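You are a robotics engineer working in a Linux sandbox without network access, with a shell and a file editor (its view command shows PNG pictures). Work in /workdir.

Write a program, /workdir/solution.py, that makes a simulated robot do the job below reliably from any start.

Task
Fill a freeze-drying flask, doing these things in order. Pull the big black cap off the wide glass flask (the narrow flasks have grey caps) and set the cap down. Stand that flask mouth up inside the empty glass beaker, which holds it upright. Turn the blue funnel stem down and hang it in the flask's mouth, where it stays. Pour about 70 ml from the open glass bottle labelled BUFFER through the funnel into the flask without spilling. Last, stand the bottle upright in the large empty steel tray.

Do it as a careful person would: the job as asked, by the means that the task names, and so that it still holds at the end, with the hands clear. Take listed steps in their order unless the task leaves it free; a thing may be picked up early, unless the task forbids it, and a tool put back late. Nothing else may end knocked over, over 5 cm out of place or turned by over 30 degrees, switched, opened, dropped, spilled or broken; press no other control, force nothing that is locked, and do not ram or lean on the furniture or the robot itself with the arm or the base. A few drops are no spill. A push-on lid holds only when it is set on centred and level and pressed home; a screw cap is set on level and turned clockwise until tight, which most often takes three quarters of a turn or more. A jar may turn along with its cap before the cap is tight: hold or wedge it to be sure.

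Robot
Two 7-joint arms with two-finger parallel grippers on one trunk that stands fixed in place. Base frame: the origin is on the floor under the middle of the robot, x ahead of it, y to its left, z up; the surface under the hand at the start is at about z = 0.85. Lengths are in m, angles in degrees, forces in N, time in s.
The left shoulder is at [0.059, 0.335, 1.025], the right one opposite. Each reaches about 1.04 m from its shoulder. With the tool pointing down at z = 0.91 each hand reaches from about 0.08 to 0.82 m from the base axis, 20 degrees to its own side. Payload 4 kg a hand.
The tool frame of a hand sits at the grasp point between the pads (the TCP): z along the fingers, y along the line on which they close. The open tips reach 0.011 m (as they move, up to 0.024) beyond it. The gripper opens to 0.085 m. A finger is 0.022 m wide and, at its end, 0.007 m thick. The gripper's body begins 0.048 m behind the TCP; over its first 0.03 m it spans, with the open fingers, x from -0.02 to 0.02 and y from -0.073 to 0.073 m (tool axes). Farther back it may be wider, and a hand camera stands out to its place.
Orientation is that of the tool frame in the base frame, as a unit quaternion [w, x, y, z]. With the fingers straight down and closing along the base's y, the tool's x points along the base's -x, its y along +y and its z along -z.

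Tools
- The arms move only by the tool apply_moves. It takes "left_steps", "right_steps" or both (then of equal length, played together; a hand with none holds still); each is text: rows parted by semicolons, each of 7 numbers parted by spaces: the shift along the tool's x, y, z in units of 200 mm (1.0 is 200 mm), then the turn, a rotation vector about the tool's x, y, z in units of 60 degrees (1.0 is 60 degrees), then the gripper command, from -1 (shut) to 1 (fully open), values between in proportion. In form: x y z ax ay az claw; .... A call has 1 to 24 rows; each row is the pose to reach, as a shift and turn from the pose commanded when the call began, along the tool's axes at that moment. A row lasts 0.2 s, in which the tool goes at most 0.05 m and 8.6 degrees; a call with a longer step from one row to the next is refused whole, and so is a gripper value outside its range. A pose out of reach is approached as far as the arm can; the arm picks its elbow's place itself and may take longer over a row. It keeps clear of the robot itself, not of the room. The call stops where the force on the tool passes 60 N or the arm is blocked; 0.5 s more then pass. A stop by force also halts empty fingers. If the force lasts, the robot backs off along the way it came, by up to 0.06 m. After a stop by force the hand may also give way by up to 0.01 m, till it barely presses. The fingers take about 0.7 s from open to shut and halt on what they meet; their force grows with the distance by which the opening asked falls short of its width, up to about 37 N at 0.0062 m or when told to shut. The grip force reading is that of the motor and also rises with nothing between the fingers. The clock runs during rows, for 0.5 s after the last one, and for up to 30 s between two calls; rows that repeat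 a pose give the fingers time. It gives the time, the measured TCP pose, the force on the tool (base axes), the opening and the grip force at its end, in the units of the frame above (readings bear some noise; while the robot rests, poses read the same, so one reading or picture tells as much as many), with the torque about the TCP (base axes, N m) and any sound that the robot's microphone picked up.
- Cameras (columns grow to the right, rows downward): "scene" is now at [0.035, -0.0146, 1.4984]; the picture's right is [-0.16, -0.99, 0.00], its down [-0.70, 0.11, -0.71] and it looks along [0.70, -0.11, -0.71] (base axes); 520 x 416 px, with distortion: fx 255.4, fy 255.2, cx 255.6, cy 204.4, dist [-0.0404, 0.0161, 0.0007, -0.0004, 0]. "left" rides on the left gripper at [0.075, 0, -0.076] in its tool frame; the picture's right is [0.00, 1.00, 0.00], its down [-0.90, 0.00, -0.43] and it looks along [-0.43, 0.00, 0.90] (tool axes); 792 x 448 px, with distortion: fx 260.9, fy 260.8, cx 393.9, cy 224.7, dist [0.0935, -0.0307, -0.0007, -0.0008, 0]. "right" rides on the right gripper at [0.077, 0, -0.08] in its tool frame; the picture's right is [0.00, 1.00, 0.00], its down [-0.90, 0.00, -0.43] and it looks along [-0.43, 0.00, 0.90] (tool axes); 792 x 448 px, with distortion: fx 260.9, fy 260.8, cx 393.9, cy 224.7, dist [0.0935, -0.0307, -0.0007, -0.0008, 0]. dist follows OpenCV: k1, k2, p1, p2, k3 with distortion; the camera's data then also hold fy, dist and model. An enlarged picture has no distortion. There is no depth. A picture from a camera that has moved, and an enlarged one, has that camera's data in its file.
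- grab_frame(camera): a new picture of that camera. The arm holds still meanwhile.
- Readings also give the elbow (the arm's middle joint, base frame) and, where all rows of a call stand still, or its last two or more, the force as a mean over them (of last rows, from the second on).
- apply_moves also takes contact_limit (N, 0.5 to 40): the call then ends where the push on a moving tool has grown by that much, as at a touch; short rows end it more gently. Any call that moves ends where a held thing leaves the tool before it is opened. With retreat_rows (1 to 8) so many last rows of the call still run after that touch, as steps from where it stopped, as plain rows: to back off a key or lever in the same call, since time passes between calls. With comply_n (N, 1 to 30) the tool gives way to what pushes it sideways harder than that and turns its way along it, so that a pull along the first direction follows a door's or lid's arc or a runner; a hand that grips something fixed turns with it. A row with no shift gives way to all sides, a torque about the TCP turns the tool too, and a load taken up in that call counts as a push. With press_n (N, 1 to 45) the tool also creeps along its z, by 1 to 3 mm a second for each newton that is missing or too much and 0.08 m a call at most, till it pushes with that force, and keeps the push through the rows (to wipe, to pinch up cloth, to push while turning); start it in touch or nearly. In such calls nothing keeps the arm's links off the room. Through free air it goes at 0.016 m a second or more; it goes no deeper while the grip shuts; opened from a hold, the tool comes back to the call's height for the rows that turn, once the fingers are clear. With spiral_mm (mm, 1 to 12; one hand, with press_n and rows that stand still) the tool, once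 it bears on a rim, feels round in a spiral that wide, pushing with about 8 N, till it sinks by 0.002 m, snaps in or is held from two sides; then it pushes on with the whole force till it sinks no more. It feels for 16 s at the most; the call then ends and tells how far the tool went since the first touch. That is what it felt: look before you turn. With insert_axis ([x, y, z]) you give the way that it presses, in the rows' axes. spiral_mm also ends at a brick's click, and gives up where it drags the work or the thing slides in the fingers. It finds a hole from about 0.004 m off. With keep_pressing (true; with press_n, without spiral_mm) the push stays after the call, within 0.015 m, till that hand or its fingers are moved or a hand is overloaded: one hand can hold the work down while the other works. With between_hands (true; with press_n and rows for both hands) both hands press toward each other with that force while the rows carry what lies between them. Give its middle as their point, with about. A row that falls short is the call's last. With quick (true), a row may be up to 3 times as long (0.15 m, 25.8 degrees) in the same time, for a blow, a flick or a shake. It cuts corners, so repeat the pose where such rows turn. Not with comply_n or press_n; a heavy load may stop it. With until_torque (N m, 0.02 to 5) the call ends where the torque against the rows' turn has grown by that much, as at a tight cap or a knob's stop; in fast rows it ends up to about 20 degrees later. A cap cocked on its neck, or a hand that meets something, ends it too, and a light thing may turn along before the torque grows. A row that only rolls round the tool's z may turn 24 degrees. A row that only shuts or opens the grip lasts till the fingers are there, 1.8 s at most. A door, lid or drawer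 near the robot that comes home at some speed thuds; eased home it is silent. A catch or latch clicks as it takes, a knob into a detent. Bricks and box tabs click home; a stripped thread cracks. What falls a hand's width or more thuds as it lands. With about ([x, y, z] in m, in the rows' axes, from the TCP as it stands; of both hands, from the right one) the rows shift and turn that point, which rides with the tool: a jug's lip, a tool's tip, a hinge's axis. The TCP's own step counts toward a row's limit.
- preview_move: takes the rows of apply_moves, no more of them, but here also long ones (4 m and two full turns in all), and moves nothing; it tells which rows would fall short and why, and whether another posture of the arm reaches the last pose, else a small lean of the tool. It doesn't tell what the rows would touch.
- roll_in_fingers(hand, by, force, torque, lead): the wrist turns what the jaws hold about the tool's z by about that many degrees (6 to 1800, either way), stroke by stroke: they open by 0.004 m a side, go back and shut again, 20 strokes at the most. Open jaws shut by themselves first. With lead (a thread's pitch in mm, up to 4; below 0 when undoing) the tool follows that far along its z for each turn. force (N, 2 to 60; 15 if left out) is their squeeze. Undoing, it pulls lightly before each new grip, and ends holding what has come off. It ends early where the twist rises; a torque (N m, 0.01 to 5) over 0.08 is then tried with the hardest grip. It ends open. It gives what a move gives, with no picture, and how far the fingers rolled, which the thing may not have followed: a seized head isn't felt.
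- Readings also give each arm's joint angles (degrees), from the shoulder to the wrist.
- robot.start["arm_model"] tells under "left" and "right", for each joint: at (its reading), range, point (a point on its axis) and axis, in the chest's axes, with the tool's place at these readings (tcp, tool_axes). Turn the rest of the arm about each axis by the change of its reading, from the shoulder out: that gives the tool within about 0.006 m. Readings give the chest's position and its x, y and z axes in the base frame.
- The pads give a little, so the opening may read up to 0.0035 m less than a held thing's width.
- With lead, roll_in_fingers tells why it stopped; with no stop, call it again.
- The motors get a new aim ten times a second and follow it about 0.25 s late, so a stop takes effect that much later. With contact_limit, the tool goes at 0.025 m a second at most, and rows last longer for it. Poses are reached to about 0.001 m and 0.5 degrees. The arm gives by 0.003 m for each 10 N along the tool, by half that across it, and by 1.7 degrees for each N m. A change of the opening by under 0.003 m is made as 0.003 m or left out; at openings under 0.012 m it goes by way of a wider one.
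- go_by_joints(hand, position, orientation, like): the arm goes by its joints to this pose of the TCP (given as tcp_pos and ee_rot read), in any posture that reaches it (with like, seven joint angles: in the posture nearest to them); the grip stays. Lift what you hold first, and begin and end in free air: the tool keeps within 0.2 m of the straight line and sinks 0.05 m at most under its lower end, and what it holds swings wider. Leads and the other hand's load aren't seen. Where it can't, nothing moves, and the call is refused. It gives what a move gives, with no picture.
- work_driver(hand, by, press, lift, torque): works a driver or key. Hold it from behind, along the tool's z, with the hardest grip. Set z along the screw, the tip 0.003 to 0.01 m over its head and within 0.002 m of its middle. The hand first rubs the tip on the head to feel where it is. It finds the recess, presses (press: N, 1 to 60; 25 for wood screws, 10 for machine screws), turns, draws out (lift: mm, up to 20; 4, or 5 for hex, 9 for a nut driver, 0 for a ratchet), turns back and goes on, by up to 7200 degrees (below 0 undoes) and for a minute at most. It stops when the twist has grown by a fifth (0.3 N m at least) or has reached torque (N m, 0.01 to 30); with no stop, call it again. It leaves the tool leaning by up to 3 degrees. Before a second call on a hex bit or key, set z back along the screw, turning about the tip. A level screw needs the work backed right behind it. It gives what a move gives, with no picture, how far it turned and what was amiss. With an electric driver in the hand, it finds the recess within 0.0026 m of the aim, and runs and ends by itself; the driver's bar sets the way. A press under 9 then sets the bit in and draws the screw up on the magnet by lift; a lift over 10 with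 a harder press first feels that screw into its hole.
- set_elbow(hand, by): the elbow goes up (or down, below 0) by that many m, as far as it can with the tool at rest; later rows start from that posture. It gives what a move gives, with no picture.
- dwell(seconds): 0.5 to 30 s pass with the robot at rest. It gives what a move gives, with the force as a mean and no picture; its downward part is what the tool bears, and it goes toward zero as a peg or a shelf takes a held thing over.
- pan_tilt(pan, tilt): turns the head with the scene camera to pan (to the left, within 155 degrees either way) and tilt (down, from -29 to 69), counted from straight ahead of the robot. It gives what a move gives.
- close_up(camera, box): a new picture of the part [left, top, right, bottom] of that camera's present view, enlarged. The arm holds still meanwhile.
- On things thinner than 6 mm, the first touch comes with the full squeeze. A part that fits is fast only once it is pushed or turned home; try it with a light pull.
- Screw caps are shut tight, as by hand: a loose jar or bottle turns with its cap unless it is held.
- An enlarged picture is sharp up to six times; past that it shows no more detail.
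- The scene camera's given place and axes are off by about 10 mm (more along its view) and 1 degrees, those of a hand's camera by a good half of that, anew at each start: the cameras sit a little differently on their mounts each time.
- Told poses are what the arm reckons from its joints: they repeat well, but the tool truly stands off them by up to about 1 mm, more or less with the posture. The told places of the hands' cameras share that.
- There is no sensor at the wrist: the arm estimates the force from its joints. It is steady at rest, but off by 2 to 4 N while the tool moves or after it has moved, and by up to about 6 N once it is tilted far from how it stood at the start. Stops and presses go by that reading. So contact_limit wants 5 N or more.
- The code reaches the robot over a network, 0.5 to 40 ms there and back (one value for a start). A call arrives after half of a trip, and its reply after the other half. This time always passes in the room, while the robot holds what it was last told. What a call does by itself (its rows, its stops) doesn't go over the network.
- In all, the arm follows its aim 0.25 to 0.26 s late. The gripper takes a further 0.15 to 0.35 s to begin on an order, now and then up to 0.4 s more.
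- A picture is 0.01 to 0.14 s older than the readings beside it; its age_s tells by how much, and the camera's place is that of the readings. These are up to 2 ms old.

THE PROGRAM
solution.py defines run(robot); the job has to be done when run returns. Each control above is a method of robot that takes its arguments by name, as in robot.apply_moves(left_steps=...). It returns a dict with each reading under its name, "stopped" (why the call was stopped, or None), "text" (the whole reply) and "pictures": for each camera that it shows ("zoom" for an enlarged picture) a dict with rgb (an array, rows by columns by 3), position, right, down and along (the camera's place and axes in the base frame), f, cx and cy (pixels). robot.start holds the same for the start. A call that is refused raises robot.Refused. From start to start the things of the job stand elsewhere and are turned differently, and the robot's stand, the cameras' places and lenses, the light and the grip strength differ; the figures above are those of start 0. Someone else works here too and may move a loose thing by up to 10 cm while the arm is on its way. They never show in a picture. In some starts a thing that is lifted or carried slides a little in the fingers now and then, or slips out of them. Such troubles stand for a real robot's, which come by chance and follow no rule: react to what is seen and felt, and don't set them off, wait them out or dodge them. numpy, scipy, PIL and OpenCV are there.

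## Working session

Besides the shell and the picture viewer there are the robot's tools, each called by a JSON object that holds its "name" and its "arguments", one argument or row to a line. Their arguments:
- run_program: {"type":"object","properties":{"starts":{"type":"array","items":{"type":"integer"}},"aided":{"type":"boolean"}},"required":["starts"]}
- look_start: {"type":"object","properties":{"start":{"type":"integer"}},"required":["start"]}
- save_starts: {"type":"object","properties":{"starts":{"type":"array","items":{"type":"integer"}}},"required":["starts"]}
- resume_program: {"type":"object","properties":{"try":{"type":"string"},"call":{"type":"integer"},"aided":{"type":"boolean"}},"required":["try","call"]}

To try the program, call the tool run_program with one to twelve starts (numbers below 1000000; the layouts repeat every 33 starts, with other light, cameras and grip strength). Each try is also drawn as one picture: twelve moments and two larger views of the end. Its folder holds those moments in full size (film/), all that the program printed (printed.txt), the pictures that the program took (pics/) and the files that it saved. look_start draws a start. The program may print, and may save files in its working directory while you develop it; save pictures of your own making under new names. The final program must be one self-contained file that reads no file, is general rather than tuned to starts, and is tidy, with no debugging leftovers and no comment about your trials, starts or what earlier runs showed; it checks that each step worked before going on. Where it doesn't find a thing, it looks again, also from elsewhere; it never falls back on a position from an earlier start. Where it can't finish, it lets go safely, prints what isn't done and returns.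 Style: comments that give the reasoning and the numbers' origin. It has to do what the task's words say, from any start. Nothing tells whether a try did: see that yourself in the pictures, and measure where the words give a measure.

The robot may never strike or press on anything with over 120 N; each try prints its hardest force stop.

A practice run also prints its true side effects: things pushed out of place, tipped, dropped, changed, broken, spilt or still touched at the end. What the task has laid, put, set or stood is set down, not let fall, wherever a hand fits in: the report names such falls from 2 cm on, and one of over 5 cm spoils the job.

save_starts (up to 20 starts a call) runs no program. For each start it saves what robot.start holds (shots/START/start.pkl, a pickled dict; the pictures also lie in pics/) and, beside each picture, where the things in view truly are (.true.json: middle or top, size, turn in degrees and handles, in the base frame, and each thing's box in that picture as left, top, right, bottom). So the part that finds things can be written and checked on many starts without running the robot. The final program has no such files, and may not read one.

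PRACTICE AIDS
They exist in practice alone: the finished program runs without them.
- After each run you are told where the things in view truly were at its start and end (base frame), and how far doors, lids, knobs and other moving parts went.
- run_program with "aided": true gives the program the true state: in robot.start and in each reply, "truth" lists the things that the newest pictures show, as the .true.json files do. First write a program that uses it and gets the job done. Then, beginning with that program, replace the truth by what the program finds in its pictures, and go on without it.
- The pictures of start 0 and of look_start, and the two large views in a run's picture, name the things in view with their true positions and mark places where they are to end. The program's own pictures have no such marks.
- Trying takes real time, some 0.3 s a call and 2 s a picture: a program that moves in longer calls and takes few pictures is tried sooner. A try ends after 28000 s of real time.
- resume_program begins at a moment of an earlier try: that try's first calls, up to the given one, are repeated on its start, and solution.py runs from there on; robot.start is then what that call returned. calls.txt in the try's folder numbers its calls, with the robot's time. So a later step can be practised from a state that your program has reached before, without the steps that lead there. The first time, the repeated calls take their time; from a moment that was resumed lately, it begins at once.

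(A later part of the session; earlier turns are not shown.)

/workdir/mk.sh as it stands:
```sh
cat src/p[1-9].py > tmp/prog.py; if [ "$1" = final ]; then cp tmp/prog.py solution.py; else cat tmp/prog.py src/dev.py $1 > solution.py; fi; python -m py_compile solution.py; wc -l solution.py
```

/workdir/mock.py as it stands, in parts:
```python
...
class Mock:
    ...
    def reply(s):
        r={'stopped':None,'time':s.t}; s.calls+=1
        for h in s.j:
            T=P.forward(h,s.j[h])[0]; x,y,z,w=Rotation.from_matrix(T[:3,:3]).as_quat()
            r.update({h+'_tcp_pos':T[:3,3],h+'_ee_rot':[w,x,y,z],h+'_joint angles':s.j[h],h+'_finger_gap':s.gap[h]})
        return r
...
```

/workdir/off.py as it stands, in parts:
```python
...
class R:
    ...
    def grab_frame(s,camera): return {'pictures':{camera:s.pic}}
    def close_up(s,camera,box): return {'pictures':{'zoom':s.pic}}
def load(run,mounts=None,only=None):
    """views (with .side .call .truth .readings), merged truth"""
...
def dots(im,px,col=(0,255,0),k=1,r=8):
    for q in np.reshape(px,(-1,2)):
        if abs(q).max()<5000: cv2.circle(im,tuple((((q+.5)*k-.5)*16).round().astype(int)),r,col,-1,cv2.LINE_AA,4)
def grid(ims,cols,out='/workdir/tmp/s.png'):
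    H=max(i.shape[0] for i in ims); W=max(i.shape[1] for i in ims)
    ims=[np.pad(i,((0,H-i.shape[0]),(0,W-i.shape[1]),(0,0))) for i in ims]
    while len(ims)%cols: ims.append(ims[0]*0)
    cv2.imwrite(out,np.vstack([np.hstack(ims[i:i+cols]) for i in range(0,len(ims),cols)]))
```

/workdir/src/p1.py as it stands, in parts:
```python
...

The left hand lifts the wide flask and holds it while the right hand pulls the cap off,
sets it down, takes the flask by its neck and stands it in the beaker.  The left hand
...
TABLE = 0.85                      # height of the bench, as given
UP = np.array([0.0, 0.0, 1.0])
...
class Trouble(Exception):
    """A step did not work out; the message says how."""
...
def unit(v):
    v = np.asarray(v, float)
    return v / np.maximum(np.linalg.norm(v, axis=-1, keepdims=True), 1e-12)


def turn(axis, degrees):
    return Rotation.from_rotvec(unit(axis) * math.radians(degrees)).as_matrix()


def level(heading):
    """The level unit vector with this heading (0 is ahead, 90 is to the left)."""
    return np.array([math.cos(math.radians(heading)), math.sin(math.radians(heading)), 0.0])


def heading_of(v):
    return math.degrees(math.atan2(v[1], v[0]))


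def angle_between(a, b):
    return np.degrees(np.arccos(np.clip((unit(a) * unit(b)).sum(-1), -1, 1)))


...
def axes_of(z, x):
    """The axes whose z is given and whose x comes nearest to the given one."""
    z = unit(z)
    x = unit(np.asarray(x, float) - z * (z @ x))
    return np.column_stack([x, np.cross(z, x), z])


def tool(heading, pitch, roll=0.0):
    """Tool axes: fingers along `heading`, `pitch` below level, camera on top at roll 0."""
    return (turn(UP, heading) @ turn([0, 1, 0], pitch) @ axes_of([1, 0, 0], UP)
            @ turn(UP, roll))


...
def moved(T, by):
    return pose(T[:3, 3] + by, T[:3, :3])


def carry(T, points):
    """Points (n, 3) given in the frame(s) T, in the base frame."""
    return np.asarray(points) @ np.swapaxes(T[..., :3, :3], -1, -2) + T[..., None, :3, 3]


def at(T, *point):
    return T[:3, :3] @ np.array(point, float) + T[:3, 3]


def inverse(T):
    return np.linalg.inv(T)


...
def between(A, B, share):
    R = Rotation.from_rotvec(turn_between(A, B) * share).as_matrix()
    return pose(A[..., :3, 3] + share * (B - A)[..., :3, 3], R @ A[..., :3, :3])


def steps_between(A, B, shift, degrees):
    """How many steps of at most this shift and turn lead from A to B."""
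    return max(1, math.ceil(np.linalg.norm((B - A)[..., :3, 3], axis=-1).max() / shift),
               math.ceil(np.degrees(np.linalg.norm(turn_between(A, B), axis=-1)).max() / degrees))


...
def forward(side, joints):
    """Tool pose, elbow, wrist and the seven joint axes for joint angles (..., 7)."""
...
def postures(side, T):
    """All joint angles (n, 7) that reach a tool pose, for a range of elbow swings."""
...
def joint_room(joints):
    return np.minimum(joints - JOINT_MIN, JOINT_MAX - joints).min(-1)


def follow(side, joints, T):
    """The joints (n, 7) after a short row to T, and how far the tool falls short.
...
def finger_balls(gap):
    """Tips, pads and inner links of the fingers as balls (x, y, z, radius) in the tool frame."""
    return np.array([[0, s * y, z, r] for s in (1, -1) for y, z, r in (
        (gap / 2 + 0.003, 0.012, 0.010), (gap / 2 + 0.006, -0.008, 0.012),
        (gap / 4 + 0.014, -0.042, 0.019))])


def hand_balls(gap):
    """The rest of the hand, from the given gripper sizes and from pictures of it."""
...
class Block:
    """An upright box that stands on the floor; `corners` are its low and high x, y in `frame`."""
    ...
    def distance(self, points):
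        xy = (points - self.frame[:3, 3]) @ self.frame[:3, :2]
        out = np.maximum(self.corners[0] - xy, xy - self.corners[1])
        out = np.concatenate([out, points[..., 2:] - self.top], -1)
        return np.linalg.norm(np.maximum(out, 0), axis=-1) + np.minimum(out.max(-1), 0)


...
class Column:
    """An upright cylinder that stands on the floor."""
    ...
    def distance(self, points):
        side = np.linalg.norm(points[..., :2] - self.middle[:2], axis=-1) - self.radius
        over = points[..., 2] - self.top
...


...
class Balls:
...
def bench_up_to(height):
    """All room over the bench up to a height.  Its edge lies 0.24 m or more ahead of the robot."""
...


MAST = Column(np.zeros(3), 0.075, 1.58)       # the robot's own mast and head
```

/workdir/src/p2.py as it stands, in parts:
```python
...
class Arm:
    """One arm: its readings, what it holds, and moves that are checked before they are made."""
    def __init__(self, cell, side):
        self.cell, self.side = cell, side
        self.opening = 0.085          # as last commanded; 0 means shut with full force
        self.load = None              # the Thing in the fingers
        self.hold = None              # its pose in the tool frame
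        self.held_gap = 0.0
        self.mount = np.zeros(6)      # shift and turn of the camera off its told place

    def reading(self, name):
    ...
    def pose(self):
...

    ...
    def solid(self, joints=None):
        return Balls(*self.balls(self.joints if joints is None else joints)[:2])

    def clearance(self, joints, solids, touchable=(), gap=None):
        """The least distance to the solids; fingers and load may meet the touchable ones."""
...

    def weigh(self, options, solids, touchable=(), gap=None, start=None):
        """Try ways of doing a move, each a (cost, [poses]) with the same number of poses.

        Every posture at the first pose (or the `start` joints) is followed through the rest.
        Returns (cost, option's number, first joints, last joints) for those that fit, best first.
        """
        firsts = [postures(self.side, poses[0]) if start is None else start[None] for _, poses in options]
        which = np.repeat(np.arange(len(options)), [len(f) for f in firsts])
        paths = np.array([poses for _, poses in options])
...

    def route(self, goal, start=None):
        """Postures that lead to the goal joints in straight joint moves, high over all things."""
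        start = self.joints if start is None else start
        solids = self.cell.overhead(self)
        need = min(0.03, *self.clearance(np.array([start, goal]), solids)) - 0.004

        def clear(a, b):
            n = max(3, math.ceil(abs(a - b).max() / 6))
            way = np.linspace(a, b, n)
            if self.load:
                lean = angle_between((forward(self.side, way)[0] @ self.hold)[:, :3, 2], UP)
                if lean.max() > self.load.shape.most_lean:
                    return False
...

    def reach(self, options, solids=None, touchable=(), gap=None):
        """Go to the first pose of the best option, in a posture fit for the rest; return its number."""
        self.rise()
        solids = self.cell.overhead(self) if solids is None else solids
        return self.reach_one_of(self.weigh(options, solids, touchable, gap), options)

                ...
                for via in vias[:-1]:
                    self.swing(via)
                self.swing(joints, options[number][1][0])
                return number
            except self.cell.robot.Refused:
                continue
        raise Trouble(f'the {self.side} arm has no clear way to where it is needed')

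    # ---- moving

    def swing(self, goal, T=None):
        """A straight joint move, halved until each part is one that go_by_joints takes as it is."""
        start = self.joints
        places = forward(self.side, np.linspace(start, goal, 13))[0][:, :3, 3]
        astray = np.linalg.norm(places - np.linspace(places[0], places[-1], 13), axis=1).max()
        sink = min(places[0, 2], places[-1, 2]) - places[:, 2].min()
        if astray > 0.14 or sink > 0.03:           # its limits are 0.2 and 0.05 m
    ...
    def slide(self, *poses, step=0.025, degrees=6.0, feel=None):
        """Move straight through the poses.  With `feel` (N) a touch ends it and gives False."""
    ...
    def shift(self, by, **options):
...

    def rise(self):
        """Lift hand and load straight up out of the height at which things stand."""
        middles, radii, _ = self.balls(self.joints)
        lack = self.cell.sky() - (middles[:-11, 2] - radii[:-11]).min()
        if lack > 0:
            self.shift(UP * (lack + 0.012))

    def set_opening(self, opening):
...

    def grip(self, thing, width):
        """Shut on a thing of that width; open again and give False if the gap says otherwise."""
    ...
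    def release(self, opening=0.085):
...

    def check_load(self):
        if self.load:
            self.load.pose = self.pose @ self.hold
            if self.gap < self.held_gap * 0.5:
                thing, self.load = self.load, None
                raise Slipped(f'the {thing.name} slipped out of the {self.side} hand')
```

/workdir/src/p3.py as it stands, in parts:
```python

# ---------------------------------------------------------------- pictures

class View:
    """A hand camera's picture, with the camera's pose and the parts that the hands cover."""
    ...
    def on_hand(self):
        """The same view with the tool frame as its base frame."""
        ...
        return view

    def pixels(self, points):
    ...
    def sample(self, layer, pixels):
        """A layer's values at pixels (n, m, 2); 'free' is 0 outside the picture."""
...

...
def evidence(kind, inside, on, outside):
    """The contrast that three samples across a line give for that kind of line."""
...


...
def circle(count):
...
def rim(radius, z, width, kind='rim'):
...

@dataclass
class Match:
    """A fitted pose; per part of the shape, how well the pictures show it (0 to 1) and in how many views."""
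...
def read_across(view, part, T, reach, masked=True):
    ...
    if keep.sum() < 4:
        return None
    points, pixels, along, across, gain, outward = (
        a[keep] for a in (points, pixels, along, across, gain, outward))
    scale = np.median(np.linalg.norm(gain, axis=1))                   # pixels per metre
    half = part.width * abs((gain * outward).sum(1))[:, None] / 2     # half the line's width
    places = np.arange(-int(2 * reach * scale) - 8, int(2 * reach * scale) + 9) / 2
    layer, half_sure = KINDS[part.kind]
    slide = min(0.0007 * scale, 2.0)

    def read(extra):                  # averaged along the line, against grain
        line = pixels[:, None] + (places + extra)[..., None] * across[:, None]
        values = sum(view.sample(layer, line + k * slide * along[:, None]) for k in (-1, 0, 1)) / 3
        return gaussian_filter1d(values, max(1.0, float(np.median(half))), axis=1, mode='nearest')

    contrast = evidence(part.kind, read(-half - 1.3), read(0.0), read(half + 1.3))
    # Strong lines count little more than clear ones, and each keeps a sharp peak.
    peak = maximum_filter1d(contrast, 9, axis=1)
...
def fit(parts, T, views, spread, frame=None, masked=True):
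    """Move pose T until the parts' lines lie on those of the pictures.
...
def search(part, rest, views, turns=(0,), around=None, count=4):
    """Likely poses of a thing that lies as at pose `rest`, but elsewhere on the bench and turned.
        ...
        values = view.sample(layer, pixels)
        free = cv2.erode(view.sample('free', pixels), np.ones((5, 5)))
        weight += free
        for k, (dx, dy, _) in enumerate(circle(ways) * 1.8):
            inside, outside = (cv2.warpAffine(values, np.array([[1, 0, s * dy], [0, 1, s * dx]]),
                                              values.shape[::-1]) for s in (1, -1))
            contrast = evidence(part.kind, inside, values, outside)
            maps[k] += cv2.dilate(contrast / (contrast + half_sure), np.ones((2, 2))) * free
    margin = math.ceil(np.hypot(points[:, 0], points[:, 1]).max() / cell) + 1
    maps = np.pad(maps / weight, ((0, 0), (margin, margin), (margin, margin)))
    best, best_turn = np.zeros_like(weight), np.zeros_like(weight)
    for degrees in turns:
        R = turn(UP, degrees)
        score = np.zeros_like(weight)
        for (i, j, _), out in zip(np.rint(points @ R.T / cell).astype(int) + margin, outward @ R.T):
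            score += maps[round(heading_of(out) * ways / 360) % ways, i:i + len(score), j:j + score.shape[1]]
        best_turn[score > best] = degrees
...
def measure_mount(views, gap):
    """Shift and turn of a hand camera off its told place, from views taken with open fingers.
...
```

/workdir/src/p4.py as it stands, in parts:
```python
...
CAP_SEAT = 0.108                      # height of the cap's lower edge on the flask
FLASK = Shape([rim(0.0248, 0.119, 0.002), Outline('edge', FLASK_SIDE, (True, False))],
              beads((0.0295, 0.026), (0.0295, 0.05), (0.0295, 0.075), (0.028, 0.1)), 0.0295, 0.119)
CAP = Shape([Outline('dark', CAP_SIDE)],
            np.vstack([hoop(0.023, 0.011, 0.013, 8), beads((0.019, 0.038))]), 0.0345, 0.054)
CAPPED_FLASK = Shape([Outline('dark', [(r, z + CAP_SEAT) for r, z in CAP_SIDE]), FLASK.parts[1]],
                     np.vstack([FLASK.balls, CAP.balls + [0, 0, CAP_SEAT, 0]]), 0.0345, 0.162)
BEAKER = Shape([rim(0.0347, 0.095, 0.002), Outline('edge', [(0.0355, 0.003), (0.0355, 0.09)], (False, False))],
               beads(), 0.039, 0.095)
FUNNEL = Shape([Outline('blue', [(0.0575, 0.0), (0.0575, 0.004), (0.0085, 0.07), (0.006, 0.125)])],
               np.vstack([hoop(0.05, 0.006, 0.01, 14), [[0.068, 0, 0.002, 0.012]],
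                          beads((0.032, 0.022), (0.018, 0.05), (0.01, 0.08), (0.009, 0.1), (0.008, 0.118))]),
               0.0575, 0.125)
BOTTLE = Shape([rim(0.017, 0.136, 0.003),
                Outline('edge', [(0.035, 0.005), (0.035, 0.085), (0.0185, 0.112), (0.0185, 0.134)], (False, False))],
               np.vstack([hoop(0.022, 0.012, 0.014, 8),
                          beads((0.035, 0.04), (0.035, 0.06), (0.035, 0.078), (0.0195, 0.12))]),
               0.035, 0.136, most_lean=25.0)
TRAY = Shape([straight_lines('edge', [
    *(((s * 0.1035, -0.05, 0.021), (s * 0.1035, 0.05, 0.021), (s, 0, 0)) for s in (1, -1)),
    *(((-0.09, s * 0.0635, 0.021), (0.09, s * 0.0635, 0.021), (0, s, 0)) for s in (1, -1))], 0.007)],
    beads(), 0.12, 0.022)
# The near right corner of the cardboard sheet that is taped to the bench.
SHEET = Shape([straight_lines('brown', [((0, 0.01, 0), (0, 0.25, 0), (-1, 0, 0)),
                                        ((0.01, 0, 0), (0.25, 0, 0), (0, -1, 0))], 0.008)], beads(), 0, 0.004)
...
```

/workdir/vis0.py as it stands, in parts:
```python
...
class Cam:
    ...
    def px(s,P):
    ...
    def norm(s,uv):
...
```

```bash
cd /workdir/src && python - <<'E'
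s=open('p3.py').read()
s=s.replace('''    def read(extra):                  # averaged along the line, against grain
        line = pixels[:, None] + (places + extra)[..., None] * across[:, None]
        values = sum(view.sample(layer, line + k * slide * along[:, None]) for k in (-1, 0, 1)) / 3
        return gaussian_filter1d(values, max(1.0, float(np.median(half))), axis=1, mode='nearest')

    contrast = evidence(part.kind, read(-half - 1.3), read(0.0), read(half + 1.3))
''','''    def read(extra, shifts=(-1, 0, 1)):               # averaged along the line, against grain
        line = pixels[:, None] + (places + extra)[..., None] * across[:, None]
        values = sum(view.sample(layer, line + k * slide * along[:, None]) for k in shifts) / len(shifts)
        return gaussian_filter1d(values, max(1.0, float(np.median(half))), axis=1, mode='nearest')

    contrast = evidence(part.kind, read(-half - 1.3), read(0.0), read(half + 1.3))
    if part.kind == 'edge':           # clutter has steps every way; a line has none along itself
        contrast = np.maximum(contrast - gaussian_filter1d(abs(read(0.0, (2,)) - read(0.0, (-2,))), 2), 0)
''').replace("slide = min(0.0007 * scale, 2.0)","slide = np.clip(0.0007 * scale, 1.0, 2.0)")
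s=s.replace('''    margin = math.ceil(np.hypot(points''','''    maps -= np.roll(maps, ways // 4, 0)               # as much across as along is clutter
    margin = math.ceil(np.hypot(points''')
open('p3.py','w').write(s)

s=open('p2.py').read()
a=s.index("    def weigh("); b=s.index("    def route(")
s=s[:a]+'''    def weigh(self, paths, costs, solids, touchable, gap):
        """Try each path (poses in a row) from each posture at its first pose.

        Returns the path's number and the joints along it for all that fit, best first.
        """
        firsts = [postures(self.side, path[0]) for path in paths]
        which = np.repeat(np.arange(len(paths)), [len(f) for f in firsts])
        traces = np.concatenate(firsts)[:, None]
        room, slack = np.ones(len(which)), np.full(len(which), 90.0)
        stations = [paths[:, 0]]
        for A, B in itertools.pairwise(paths.swapaxes(0, 1)):
            n = steps_between(A, B, 0.035, 12)
            stations += [between(A, B, k / n) for k in range(1, n + 1)]
        for T in stations:
            if len(which) == 0:
                return []
            joints, short = follow(self.side, traces[:, -1], T[which])
            room = np.minimum(room, self.clearance(joints, solids, touchable, gap))
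            slack = np.minimum(slack, joint_room(joints))
            # A joint that leaps in one short step marks a singular posture.
            keep = (room > 0) & (slack > 5) & (short < 0.003) & (abs(joints - traces[:, -1]).max(1) < 25)
            traces = np.concatenate([traces, joints[:, None]], 1)
            which, traces, room, slack = (a[keep] for a in (which, traces, room, slack))
        # A cost of 1 is worth 10 mm of clearance under 40 mm (3 mm under 12 mm), 10 degrees of
        # joint room under 25, 0.25 m of elbow height or 200 degrees of joint travel.
        cost = (costs[which] + np.maximum(0.04 - room, 0) / 0.01 + np.maximum(0.012 - room, 0) / 0.004
                + np.maximum(25 - slack, 0) / 10 - forward(self.side, traces)[1][..., 2].min(1) / 0.25
                + abs(traces[:, 0] - self.joints).max(1) / 200)
        return [(which[i], traces[i]) for i in np.argsort(cost)]

'''+s[b:]
s=s.replace('''    def route(self, goal, start=None):''','''    def route(self, goal):''').replace('''        start = self.joints if start is None else start
        solids = self.cell.overhead(self)
''','''        start, solids = self.joints, self.cell.overhead(self)
''')
a=s.index("    def reach("); b=s.index("    # ---- moving")
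s=s[:a]+'''    def reach(self, choices, path, room=None, gap=None):
        """Go to the first pose of the best path, in a posture that suits the rest of it.

        `choices` maps each argument of `path` to its cost.  `room` is what Cell.room gives;
        without it the whole path has to lie high over the things.  Returns the choice made.
        """
        self.rise()
        keys = list(choices)
        paths = np.array([path(key) for key in keys])
        solids, touchable = room or (self.cell.overhead(self), [])
        ways = self.weigh(paths, np.array(list(choices.values())), solids, touchable, gap) if keys else []
        for number, trace in ways[:40]:
            vias = self.route(trace[0])
            if vias is None:
                continue
            try:
                for via in vias[:-1]:
                    self.swing(via)
                self.swing(trace[0], paths[number, 0])
            except self.cell.robot.Refused:
                continue
            self.ahead = trace
            return keys[number]
        raise Trouble(f'the {self.side} arm has no clear way to where it is needed')

    def go(self, T):
        self.reach({0: 0}, lambda _: [T])

'''+s[b:]
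s=s.replace('''        self.mount = np.zeros(6)      # shift and turn of the camera off its told place
''','''        self.ahead = None             # the joints along the path that was last planned
        self.mount = np.zeros(6)      # shift and turn of the camera off its told place
        self.lens = None              # a view of its camera, in the tool frame
''')
s=s.replace('''        return Balls(*self.balls(self.joints if joints is None else joints)[:2])
''','''        """The arm as it stands, or all that it sweeps in a row of postures."""
        middles, radii, _ = self.balls(self.joints[None] if joints is None else joints)
        return Balls(middles.reshape(-1, 3), np.tile(radii, len(middles)))
''')
s=s.replace('''    def check_load(self):''','''    def placing(self, place, heading, up=UP):
        """The tool pose, fingers toward `heading`, that has the load's foot at `place`, its axis along `up`."""
        fingers = heading_of(inverse(self.hold)[:3, 2])
        return pose(place, axes_of(up, level(heading)) @ turn(UP, -fingers)) @ inverse(self.hold)

    def check_load(self):''')
s=s.replace("lack = self.cell.sky() - (","lack = self.cell.sky() + 0.02 - (")
open('p2.py','w').write(s)

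s=open('p4.py').read()
a=s.index('@dataclass\nclass Thing')
s=s[:a]+'''@dataclass(eq=False)
class Thing:
    name: str
    shape: Shape
    rest: np.ndarray                  # how it lies on the bench, at x = y = 0 and not turned
    turns: tuple = (0,)               # the turns about the vertical that look different
    sure: float = 0.35                # the least score of its first part that counts as seen
    pose: np.ndarray = None

    @property
    def place(self):
        return self.pose[:3, 3]

    @property
    def axis(self):
        return self.pose[:3, 2]

    def solid(self):
        if len(self.shape.balls) == 0:
            return Column(self.place, self.shape.radius, self.place[2] + self.shape.height)
        return Balls(carry(self.pose, self.shape.balls[:, :3]), self.shape.balls[:, 3])

    def seen(self, match):
        return match.cover[0] > 0.45 and match.scores[0] > self.sure

    def settle(self, T, views, off=0.005):
        """Fit it near T as it lies on the bench; the cardboard adds up to 4 mm of height."""
        middle = pose(at(T, 0, 0, self.shape.height / 2))
        return fit(self.shape.parts, T, views, [off, off, 0.001, 0, 0, 4 * (len(self.turns) > 1)], middle)

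    def find(self, views, around=None):
        """Search the views for it; tells whether it was found."""
        matches = [self.settle(T, views) for T in search(self.shape.parts[0], self.rest, views, self.turns, around)]
        matches = [m for m in matches if self.seen(m)]
        if matches:
            self.adopt(max(matches, key=lambda m: 2 * m.scores[0] + m.scores[1:].sum()).pose, views)
        return bool(matches)

    def adopt(self, T, views):
        """Take a fitted pose.  The funnel's is spun so that its x points at the tab."""
        if self.shape is FUNNEL:
            blue = np.zeros(72)
            for view in views:
                tab = view.pixels(carry(T, np.concatenate([circle(72) * r for r in (0.064, 0.071)])))[None]
                share = np.clip(view.sample('blue', tab) / 0.5, 0, 1) * view.sample('free', tab)
                behind = covers_cone(T, view.eye, np.concatenate([circle(72) * r for r in (0.064, 0.071)]))
                blue += (share[0] * ~behind).reshape(2, 72).min(0)
            blue = gaussian_filter1d(blue, 1.5, mode='wrap')
            if blue.max() > np.median(blue) + 0.3:
                T = T @ pose(axes=turn(UP, 5.0 * blue.argmax()))
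        self.pose = T


def covers_cone(T, eye, points):
    """Whether the sight of points, given in a funnel's frame, is in line with its body."""
    sight = unit(points - at(inverse(T), *eye))
    ray = points[:, None] + sight[:, None] * np.linspace(-0.16, 0.16, 161)[:, None]
    profile = FUNNEL.parts[0].profile[1:-1]
    body = np.interp(ray[..., 2], profile[:, 1], profile[:, 0] + 0.003, left=0, right=0)
    return (np.hypot(ray[..., 0], ray[..., 1]) < body).any(1)
'''
open('p4.py','w').write(s)
E
cat > p5.py <<'E'


# ---------------------------------------------------------------- the work cell

def camera_at(target, heading, elevation, distance):
    """The tool pose whose camera sees a target from this way and this far, clear of the fingers.

    The camera looks 25.5 degrees toward the fingers; the target is put 12 degrees off its axis.
    """
    axes = tool(heading, elevation - 13.5)
    return pose(target - distance * tool(heading, elevation)[:, 2] - axes @ [0.077, 0, -0.08], axes)


# Looks over the bench as (x, y, heading, elevation, distance).  Together they cover all that
# the arms reach, each place from two or more sides, and turn each camera enough to measure it.
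SURVEY = {'left': [(0.50, 0.32, 0, 70, 0.44), (0.52, 0.08, -25, 70, 0.42), (0.66, 0.10, -80, 58, 0.38),
                   (0.74, 0.12, -45, 85, 0.36), (0.78, 0.12, -15, 50, 0.42), (0.74, 0.16, 30, 68, 0.38)],
          'right': [(0.50, -0.42, 0, 72, 0.44), (0.52, -0.16, 25, 70, 0.42), (0.66, 0.04, 65, 52, 0.42),
                    (0.76, 0.0, 30, 66, 0.38), (0.74, -0.08, -15, 62, 0.40), (0.68, -0.30, -12, 50, 0.45)]}
PARK = {'left': pose([0.30, 0.56, 1.22], tool(0, 60)), 'right': pose([0.30, -0.56, 1.22], tool(0, 60))}
STANDING = pose([0, 0, TABLE])
# The capped flask lies on its foot's side and its cap's skirt: its middle 35 mm up, its axis 3 degrees up.
LYING = pose([0, 0, TABLE + 0.035], axes_of([1, 0, 0.05], UP)) @ pose([0, 0, -0.06])


class Cell:
    """The robot, the things around it, and the ways to look at them."""

    def __init__(self, robot):
        self.robot, self.readings, self.sounds = robot, robot.start, ''
        self.left, self.right = Arm(self, 'left'), Arm(self, 'right')
        self.flask = Thing('wide flask', CAPPED_FLASK, LYING, tuple(range(0, 360, 10)), 0.36)
        self.cap = Thing('black cap', CAP, STANDING)
        self.beaker = Thing('beaker', BEAKER, STANDING, sure=0.3)
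        self.funnel = Thing('funnel', FUNNEL, STANDING)
        self.bottle = Thing('bottle', BOTTLE, STANDING)
        self.tray = Thing('tray', TRAY, STANDING, tuple(range(0, 180, 5)), 0.4)
        self.sheet = Thing('cardboard sheet', SHEET, pose([0, 0, TABLE + 0.004]), tuple(range(-20, 21, 2)))
        self.things = [self.flask, self.cap, self.beaker, self.funnel, self.bottle, self.tray]
        # Until the sheet is found, all far room to the sides counts as taken.
        self.furniture = [Block(((0.64, -1), (2, -0.33)), 1.27), Block(((0.72, 0.44), (2, 1)), 1.27)]
        self.clutter = None

    def note(self, reply):
        self.readings = reply
        self.sounds += str(reply.get('heard') or '')

    def other(self, arm):
        return self.right if arm is self.left else self.left

    def placed(self):
        """The things that are known and in no hand."""
        return [t for t in self.things if t.pose is not None and t not in (self.left.load, self.right.load)]

    # ---- what is in the way

    def sky(self):
        """The height over which nothing stands, wherever it has been put: that of the bottle."""
        return TABLE + 0.14

    def overhead(self, arm):
        return [bench_up_to(self.sky() - TABLE), MAST, self.other(arm).solid(), *self.furniture,
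                *(t.solid() for t in self.placed())]

    def room(self, arm, *touched, clutter=True):
        """What a low move must miss: (with all of the arm, with all but its fingers and load)."""
        solids = [MAST, self.other(arm).solid(), *self.furniture, *([self.clutter] if clutter else []),
                  *(t.solid() for t in self.placed() if t not in touched)]
        # Up to 28 mm lie the small things: the bottle's cap, the tray's wall.
        return solids, [bench_up_to(0.028), *(t.solid() for t in touched if t in self.placed())]

    # ---- looking

    def look(self, arm, target=None, size=0.2):
        """A picture; with a target, an enlarged one of `size` m around it."""
        if target is None:
            picture = self.robot.grab_frame(camera=arm.side)['pictures'][arm.side]
        else:
            target = at(inverse(arm.pose), *target)
            limit = np.array(arm.lens.rgb.shape[1::-1])
            half = min(size / 2 * arm.lens.focal[0] / np.linalg.norm(target - arm.lens.eye), limit[1] / 2 - 1)
            middle = np.clip(arm.lens.pixels(target), half, limit - 1 - half)
            box = np.concatenate([middle - half, middle + half]).round().astype(int).tolist()
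            picture = self.robot.close_up(camera=arm.side, box=box)['pictures']['zoom']
        balls = np.vstack([np.column_stack([carry(a.pose, b[:, :3]), b[:, 3]]) for a in (self.left, self.right)
                           for b in (finger_balls(a.gap), hand_balls(a.gap))])
        return View(picture, arm.pose, arm.mount, Balls(balls[:, :3], balls[:, 3]))

    def tour(self, arm):
        """Views from the survey's poses, as far as the arm gets there."""
        for x, y, *way in SURVEY[arm.side]:
            try:
                arm.go(camera_at(np.array([x, y, TABLE]), *way))
            except Slipped:
                raise
            except Trouble:
                continue
            yield self.look(arm)

    def park(self, arm):
        if np.linalg.norm((arm.pose - PARK[arm.side])[:3, 3]) > 0.02:
            arm.go(PARK[arm.side])

    def survey(self):
        views = []
        self.park(self.right)
        for arm in (self.left, self.right):
            own = list(self.tour(arm))
            arm.mount = measure_mount(own, arm.gap)
            arm.lens = own[0].on_hand()
            views += own
            self.park(arm)
        for thing in (self.sheet, self.flask, self.beaker, self.funnel, self.bottle, self.tray):
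            if not thing.find(views):
                self.hunt(thing)
        # The dryer (body, door handle), the carton and the small parts, measured from the sheet's corner.
        corner = self.sheet.pose @ pose(axes=turn(UP, 4.4))
        self.furniture = [Block(((0.150, -0.65), (0.7, -0.150)), 1.26, corner),
                          Block(((0.105, -0.46), (0.2, -0.385)), 1.12, corner),
                          Block(((0.21, 0.68), (0.6, 1.0)), 1.26, corner)]
        self.clutter = Block(((0.11, 0.29), (0.7, 0.9)), TABLE + 0.06, corner)

    def hunt(self, thing):
        """Look for a thing all over the bench, with every hand that is free."""
        thing.pose = None
        free = [arm for arm in (self.left, self.right) if not arm.load]
        for arm in free:
            self.park(arm)
        for arm in free:
            found = thing.find(list(self.tour(arm)))
            self.park(arm)
            if found:
                return
        raise Trouble(f'the {thing.name} was not found')

    def confirm(self, thing, views):
        """Update a thing on the bench from new views; False if it is no longer near where it was."""
        before = at(thing.pose, 0, 0, thing.shape.height / 2)
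        match = thing.settle(thing.pose, views)
        if thing.seen(match):
            thing.adopt(match.pose, views)
        elif not thing.find(views, before):
            self.hunt(thing)
            return False
        return np.linalg.norm(at(thing.pose, 0, 0, thing.shape.height / 2) - before) < 0.015

    def gauge(self, arm, views, spread=(0.005, 0.0015, 0.005, 1.5, 6, 1.5)):
        """Measure how the load sits in the fingers; tells whether the views show it.

        The pads hold it across the gap, so it mostly slides along them or swings about y.
        """
        match = fit(arm.load.shape.parts, arm.load.pose, views, spread, arm.pose)
        if not arm.load.seen(match):
            return False
        arm.load.adopt(match.pose, views)
        arm.hold = inverse(arm.pose) @ arm.load.pose
        return True

    def watch(self, arm, target, across, elevations=(32, 42, 52)):
        """Bring an idle hand's camera to see a target past the other arm, best square to heading `across`."""
        worker = self.other(arm)
        swept = worker.solid(np.vstack([worker.ahead[::2], worker.ahead[-1:]]))
        screens = [worker.solid(worker.ahead[[0, -1]]), *self.furniture,
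                   *(t.solid() for t in self.placed() if np.linalg.norm((t.place - target)[:2]) > 0.03)]
        choices = {}
        for key in itertools.product(range(-180, 180, 15), elevations, (0.30, 0.38, 0.46, 0.56)):
            sight = target - tool(*key[:2])[:, 2] * np.linspace(0.1, key[2], 12)[:, None]
            free = min(s.distance(sight).min() for s in screens)
            if free > 0.01:
                choices[key] = (1.5 * abs(level(key[0]) @ level(across)) + key[2] / 0.12
                                + abs(key[1] - elevations[0]) / 12 + max(0.05 - free, 0) / 0.015)
        arm.reach(choices, lambda key: [camera_at(target, *key)], (self.overhead(arm) + [swept], []))
E
cat > p6.py <<'E'


# ---------------------------------------------------------------- the job

TRIES = 5
FLASK_FOOT = TABLE + 0.004            # the beaker's bottom is 4 mm thick
FUNNEL_SEAT = 0.057                   # the hung funnel's rim stands this far over the flask's


def backed(T, by):
    return moved(T, -by * T[:3, 2])


class Job(Cell):

    def pick(self, arm, thing, choices, path, opening, width, clutter=True):
        """Take a thing off the bench.  `path` gives a far look, a near look and the grasp."""
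        for _ in range(TRIES):
            def lifted(key):
                return [*path(key), moved(path(key)[2], UP * 0.14)]

            key = arm.reach(choices(), lifted, self.room(arm, thing, clutter=clutter), opening)
            arm.set_opening(opening)
            far = self.look(arm)
            if not self.confirm(thing, [far]):
                continue
            arm.slide(path(key)[1])
            if not self.confirm(thing, [self.look(arm)]):
                continue
            if arm.slide(path(key)[2], feel=8) and arm.grip(thing, width):
                arm.shift(UP * 0.03, step=0.01)
                arm.rise()
                return
            arm.slide(path(key)[1])
        raise Trouble(f'the {thing.name} could not be gripped')

    def meet(self, grasp, opening, thing, width):
        """The right hand grips what the left holds.  `grasp` gives its pose and the way back from it."""
        left, right = self.left, self.right
        for _ in range(TRIES):
            def path(_):
                T, back = grasp()
                return [moved(T, back * 0.13), moved(T, back * 0.06), T]

            # The hands' places to each other are fixed by design; the room must be clear.
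            right.reach({0: 0}, path, (self.overhead(right)[:2] + self.furniture, []))
            right.set_opening(opening)
            for T in (1, 2):
                if not self.gauge(left, [self.look(left), self.look(right)]):
                    break
                if not right.slide(path(0)[T], feel=8):
                    break
            else:
                if thing is not left.load:
                    thing.pose = left.load.pose @ pose([0, 0, CAP_SEAT])
                if right.grip(thing, width):
                    return
            right.slide(path(0)[0])
        raise Trouble(f'the right hand could not take the {thing.name}')

    def set_down(self, arm, T):
        """Lower the load to a pose till it touches; tells whether that was at the right height."""
        arm.slide(moved(T, UP * 0.012), feel=6) and arm.slide(moved(T, -UP * 0.012), step=0.004, feel=5)
        return -0.011 < (arm.pose - T)[2, 3] < 0.008

    # ---- flask and cap

    def take_flask(self):
        flask = self.flask

        def path(pitch):
            # Across the flask's middle, leaning back toward its foot for reach, so that the
            # camera looks at the cap.  Under 55 degrees the palm would meet the glass.
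            axes = tool(heading_of(flask.axis), pitch)
            T = backed(pose(at(flask.pose, 0, 0, 0.06), axes), np.interp(pitch, [55, 65], [0.007, 0.003]))
            return [backed(T, 0.18), backed(T, 0.07), T]

        # Open to 76 mm only: a narrow flask lies close beside it.
        self.pick(self.left, flask, lambda: {p: abs(p - 67) / 10 for p in (55, 60, 65, 70, 80, 90, 100)},
                  path, 0.076, 0.059, clutter=False)

    def present_flask(self):
        """Hold the flask in front of the trunk, its mouth 50 degrees up toward the right hand."""
        self.park(self.right)
        pitch = angle_between(self.left.hold[:3, 2], UP) - 50
        self.left.go(pose([0.48, 0.05, 1.14], tool(-90, pitch)))

    def on_flask(self, height, back):
        """The right hand's grasp at this height of the flask, 40 degrees off its axis.

        The camera then looks along the axis, and the hand can stand the load up at pitch 50.
        """
        axis = self.flask.axis
        over = unit(UP - axis * axis[2])
        fingers = -axis * math.cos(math.radians(40)) + over * math.sin(math.radians(40))
        return pose(at(self.flask.pose, 0, 0, height) - over * back, axes_of(fingers, UP))

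    def pull_cap(self):
        left, right, flask = self.left, self.right, self.flask
        self.present_flask()
        self.meet(lambda: (T := self.on_flask(0.155, 0), -T[:3, 2]), 0.06, self.cap, 0.036)
        self.sounds = ''
        right.shift(flask.axis * 0.036, step=0.004)
        flask.shape, flask.sure = FLASK, 0.25
        views = [self.look(left)]
        print('pull', self.sounds, self.gauge(left, views), self.gauge(right, views))
        right.shift(flask.axis * 0.05)

    def put_cap(self):
        right = self.right
        spots = {(x, y): at(self.sheet.pose, x, y, 0) for x in (0.06, 0.11, 0.16, 0.21) for y in (0.07, 0.13, 0.19)}
        for _ in range(TRIES):
            def path(key):
                T = right.placing(spots[key[0]], key[1])
                return [moved(T, UP * 0.18), T]

            # Far from the bottle, so that the hand has room there later.
            choices = {(spot, heading): -min(np.linalg.norm(place - self.bottle.place), 0.3) / 0.05
                       for spot, place in spots.items() for heading in range(0, 91, 15)}
            key = right.reach(choices, path, self.room(right))
            right.slide(moved(path(key)[1], UP * 0.07))
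            if self.set_down(right, path(key)[1]):
                right.release(0.06)
                right.shift(UP * 0.08)
                right.set_opening(0.085)
                return
            del spots[key[0]]
        raise Trouble('no free spot was found for the cap')

    def pass_flask(self):
        left, right = self.left, self.right
        # At the neck, so that the pads end 12 mm over the beaker's rim.
        self.meet(lambda: (self.on_flask(0.124, 0.004), self.flask.axis), 0.075, self.flask, 0.052)
        left.release()
        left.slide(backed(left.pose, 0.11))
        self.gauge(right, [self.look(left), self.look(right)])
        left.slide(backed(left.pose, 0.05))
        self.park(left)

    def stand_flask(self):
        left, right, beaker = self.left, self.right, self.beaker
        for _ in range(TRIES):
            def path(heading):
                T = right.placing([*beaker.place[:2], beaker.place[2] + 0.004], heading)
                return [moved(T, UP * 0.17), moved(T, UP * 0.11), T]

            self.park(left)
            heading = right.reach({h: abs(h - 50) / 60 for h in range(-30, 151, 15)}, path,
                                  self.room(right, beaker))
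            self.watch(left, beaker.place + UP * 0.11, heading)
            if not self.confirm(beaker, [self.look(left), self.look(right)]):
                continue
            self.gauge(right, [self.look(left, at(self.flask.pose, 0, 0, 0.06)), self.look(right)])
            right.slide(path(heading)[1])
            views = [self.look(left, beaker.place + UP * 0.12, 0.28), self.look(right)]
            if not self.confirm(beaker, views):
                continue
            self.gauge(right, views)
            right.slide(path(heading)[1])
            if self.set_down(right, path(heading)[2]):
                right.release(0.075)
                right.shift(UP * 0.08)
                self.see_flask([self.look(left, beaker.place + UP * 0.07), self.look(right)])
                return
            right.slide(path(heading)[1])
        raise Trouble('the flask would not go into the beaker')

    def see_flask(self, views):
        """Update the flask that stands in the beaker; tells whether it is there."""
        match = fit(FLASK.parts[:1], pose(self.beaker.place + UP * 0.004), views, [0.003, 0.003, 0.001, 0, 0, 0])
        self.flask.pose = match.pose
        print('flask', match.scores, match.cover, match.pose[:3, 3])
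        return self.flask.seen(match)

    # ---- funnel

    def take_funnel(self):
        funnel = self.funnel

        def choices():
            # The right hand will pinch the wall on the side of the tool's +y: the tab must be elsewhere.
            return {(heading, pitch): (90 - pitch) / 10 + 0.5 * (tool(heading, 90)[:, 1] @ funnel.pose[:3, 0])
                    for heading in range(-180, 180, 15) for pitch in (90, 75, 60)
                    if angle_between(tool(heading, 90)[:, 1], funnel.pose[:3, 0]) > 60}

        def path(key):
            T = pose(at(funnel.pose, 0, 0, 0.102), tool(*key))
            return [moved(T, UP * 0.18), moved(T, UP * 0.07), T]

        self.park(self.right)
        self.pick(self.left, funnel, choices, path, 0.05, 0.018)

    def pass_funnel(self):
        left, right, funnel = self.left, self.right, self.funnel

        def grasp():
            # The wall on the robot's side, 6 mm in from the rim.  Between the pads it comes to
            # lie 32 degrees off the axis.
            out = unit(np.cross(UP, funnel.axis))
            wall = funnel.axis * math.cos(math.radians(32)) - out * math.sin(math.radians(32))
            return pose(at(funnel.pose, 0, 0, 0.003) + out * 0.0555 + wall * 0.006, axes_of(wall, UP)), -wall

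        tilt = math.degrees(math.atan2(-left.hold[0, 2], -left.hold[2, 2]))
        left.go(pose([0.52, 0.16, 1.17], tool(-70, tilt)))
        self.meet(grasp, 0.043, funnel, 0.008)
        left.release(0.05)
        left.slide(backed(left.pose, 0.1))
        self.gauge(right, [self.look(left), self.look(right)], (0.004, 0.002, 0.004, 6, 6, 6))
        left.slide(backed(left.pose, 0.05))
        left.set_opening(0.085)
        self.park(left)

    def hang_funnel(self):
        left, right, flask, beaker = self.left, self.right, self.flask, self.beaker
        for _ in range(TRIES):
            def path(heading):
                T = right.placing(at(flask.pose, 0, 0, FLASK.height + FUNNEL_SEAT + 0.002), heading, -UP)
                return [moved(T, UP * 0.115), moved(T, UP * 0.08), T, backed(T, 0.06)]

            self.park(left)
            heading = right.reach({h: 0 for h in range(-90, 211, 15)}, path, self.room(right, beaker, flask))
            self.watch(left, beaker.place + UP * 0.13, heading)
            views = [self.look(left), self.look(right)]
            stayed = self.confirm(beaker, views)
            if not (self.see_flask(views) and stayed):
                continue
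            self.gauge(right, views, (0.004, 0.002, 0.004, 4, 6, 4))
            right.slide(path(heading)[1])
            views = [self.look(left), self.look(right)]
            stayed = self.confirm(beaker, views)
            if not (self.see_flask(views) and stayed):
                continue
            self.gauge(right, views, (0.004, 0.002, 0.004, 4, 6, 4))
            right.slide(path(heading)[1])
            right.slide(path(heading)[2], feel=5)
            right.release(0.024)
            right.slide(backed(right.pose, 0.06), step=0.01)
            right.set_opening(0.085)
            self.see_funnel([self.look(left), self.look(right)])
            return
        raise Trouble('the funnel could not be hung')

    def see_funnel(self, views):
        seat = pose(at(self.flask.pose, 0, 0, FLASK.height))
        match = fit(FUNNEL.parts, self.funnel.pose, views, [0.003, 0.003, 0.003, 5, 5, 0], seat)
        self.funnel.adopt(match.pose, views)
        print('funnel', match.scores, match.cover, match.pose[:3, 3], angle_between(self.funnel.axis, -UP))
        return self.funnel.seen(match)

    # ---- bottle

    def take_bottle(self):
        bottle = self.bottle

        def path(key):
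            # At 54 mm, near the middle of its weight, and a little short of its axis for the palm's sake.
            T = pose(at(bottle.pose, 0, 0, 0.054) - 0.003 * level(key[0]), tool(*key))
            back = level(key[0])
            return [moved(T, UP * 0.15 - back * 0.11), moved(T, UP * 0.04 - back * 0.075), T]

        self.park(self.left)
        self.pick(self.right, bottle, lambda: {(h, p): (p - 24) / 8 for h in range(-75, 166, 15) for p in (24, 30, 36)},
                  path, 0.085, 0.07)

    def pouring(self, key, tilt):
        """The tool pose that has the bottle tilted over the funnel."""
        heading, toward, extra = key
        way = level(heading + toward)
        lip = (self.funnel.place - way * np.interp(tilt, [0, 30, 50, 70], [0.115, 0.07, 0.025, 0.018])
               + UP * (extra + np.interp(tilt, [0, 30, 50, 70, 85, 100], [0.125, 0.09, 0.064, 0.04, 0.026, 0.02])))
        upright = self.right.placing(-UP * BOTTLE.height - way * 0.0185, heading)
        return pose(lip, turn(np.cross(UP, way), tilt)) @ upright

    def pour(self):
        left, right = self.left, self.right
        choices = {(h, t, e): e / 0.01 + (90 - abs(t)) / 50 for h in range(-15, 151, 15)
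                   for t in (90, 65, -65, -90) for e in (0, 0.01)}
        key = right.reach(choices, lambda k: [self.pouring(k, t) for t in (0, 30, 50, 70, 85, 104)], self.room(right))
        print('pour', key)
        target = self.flask.place + UP * 0.03
        self.watch(left, target, key[0] + key[1])
        views = [self.look(left), self.look(right)]
        self.confirm(self.beaker, views)
        self.see_flask(views)
        self.see_funnel(views)
        self.gauge(right, views)
        right.slide(*(self.pouring(key, t) for t in (0, 15, 30, 40, 50)), degrees=4)
        self.gauge(right, [self.look(left), self.look(right)])
        self.look(left, target, 0.11)
        for tilt in (60, 66, 72, 76, 80, 83, 86, 89, 92, 95, 98):
            right.slide(self.pouring(key, tilt), degrees=1)
            self.note(self.robot.dwell(seconds=3))
            self.look(left, target, 0.11)
            if tilt in (72, 86, 98):
                self.look(right)
                self.look(left)
        self.note(self.robot.dwell(seconds=6))
        self.look(left, target, 0.11)
        right.slide(*(self.pouring(key, t) for t in (85, 70, 50, 30, 0)), degrees=4)
        self.look(left, target, 0.11)
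        self.look(right)

    def put_bottle(self):
        left, right, tray = self.left, self.right, self.tray
        for _ in range(TRIES):
            def path(heading):
                T = right.placing(tray.place + UP * 0.001, heading)
                return [moved(T, UP * 0.18), moved(T, UP * 0.045), T, moved(T, UP * 0.04 - level(heading) * 0.075)]

            self.park(left)
            heading = right.reach({h: 0 for h in range(-75, 166, 15)}, path, self.room(right, tray))
            self.watch(left, tray.place, heading, (45, 55, 35))
            if not self.confirm(tray, [self.look(left)]):
                continue
            right.slide(path(heading)[1])
            views = [self.look(left), self.look(right)]
            if not self.confirm(tray, views):
                continue
            self.gauge(right, views)
            right.slide(path(heading)[1])
            if self.set_down(right, path(heading)[2]):
                right.release()
                right.slide(path(heading)[3], step=0.01)
                self.confirm(self.bottle, [self.look(left), self.look(right)])
                return
        raise Trouble('the bottle could not be stood in the tray')


def run(robot):
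    job = Job(robot)
    for step in (job.survey, job.take_flask, job.pull_cap, job.put_cap, job.pass_flask, job.stand_flask,
                 job.take_funnel, job.pass_funnel, job.hang_funnel, job.take_bottle, job.pour, job.put_bottle):
        step()
    job.park(job.left)
    job.park(job.right)
E
cd /workdir; sh mk.sh; python - <<'E'
import sys; sys.argv=['']
from off import *
# overlay furniture on start-0 survey views
V,T=load('011_start0')
for side in('left','right'):
    vs=[v for v in V if v.side==side]; measure_mount(vs,vs[0].gap)
c=Cell(R(V[0].readings)); c.sheet.find(V); print(c.sheet.pose)
for t in (c.tray,c.funnel): t.find(V); print(t.pose[:3,3],heading_of(t.pose[:3,0]))
import vis0,pickle
fx=pickle.load(open('tmp/fix0.pkl','rb')); print(fx)
corner=c.sheet.pose@pose(axes=turn(UP,4.4)); ims=[]
B=[(((0.150, -0.65), (0.7, -0.150)), 1.26),(((0.105, -0.46), (0.2, -0.385)), 1.12),(((0.21, 0.68), (0.6, 1.0)), 1.26),(((0.11, 0.29), (0.7, 0.9)), .91)]
def edges():
    o=[]
    for ((x0,y0),(x1,y1)),top in B:
        for z in(-.004,top-.854):
            for a,b in(((x0,y0),(x1,y0)),((x1,y0),(x1,y1)),((x1,y1),(x0,y1)),((x0,y1),(x0,y0))): o+=list(np.linspace((*a,z),(*b,z),40))
        for x in(x0,x1):
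            for y in(y0,y1): o+=list(np.linspace((x,y,0),(x,y,top-.854),30))
    return carry(corner,np.array(o))
E=edges()
for run,n,h in(('004_start0','037_right','right'),('004_start0','040_right','right'),('004_start0','058_right','right'),('004_start0','052_right','right'),('005_start0','050_left','left'),('008_start0','113_left','left'),('005_start0','049_right','right'),('006_start0','103_left','left')):
    cam=vis0.Cam(vis0.load('runs/'+run,n),fx[h]); im=cam.rgb[...,::-1].copy(); Q=(E-cam.p)@cam.A; ok=(Q[:,2]>.02)&(np.hypot(Q[:,0],Q[:,1])<1.7*Q[:,2]); dots(im,cam.px(E[ok]),r=14); ims.append(im)
grid(ims,2)
E
```

```text
1536 solution.py
[[ 0.9972  0.0751  0.      0.5724]
 [-0.0751  0.9972  0.     -0.242 ]
 [ 0.      0.      1.      0.8522]
 [ 0.      0.      0.      1.    ]]
[ 0.3735 -0.1056  0.8484] 92.34316337600228
[0.3815 0.2268 0.8497] -85.00000000000001
{'left': array([-0.0024, -0.0008, -0.0207,  0.0014, -0.0004,  0.001 ]), 'right': array([ 0.0072, -0.0025, -0.0036, -0.0025,  0.0061,  0.014 ])}
```

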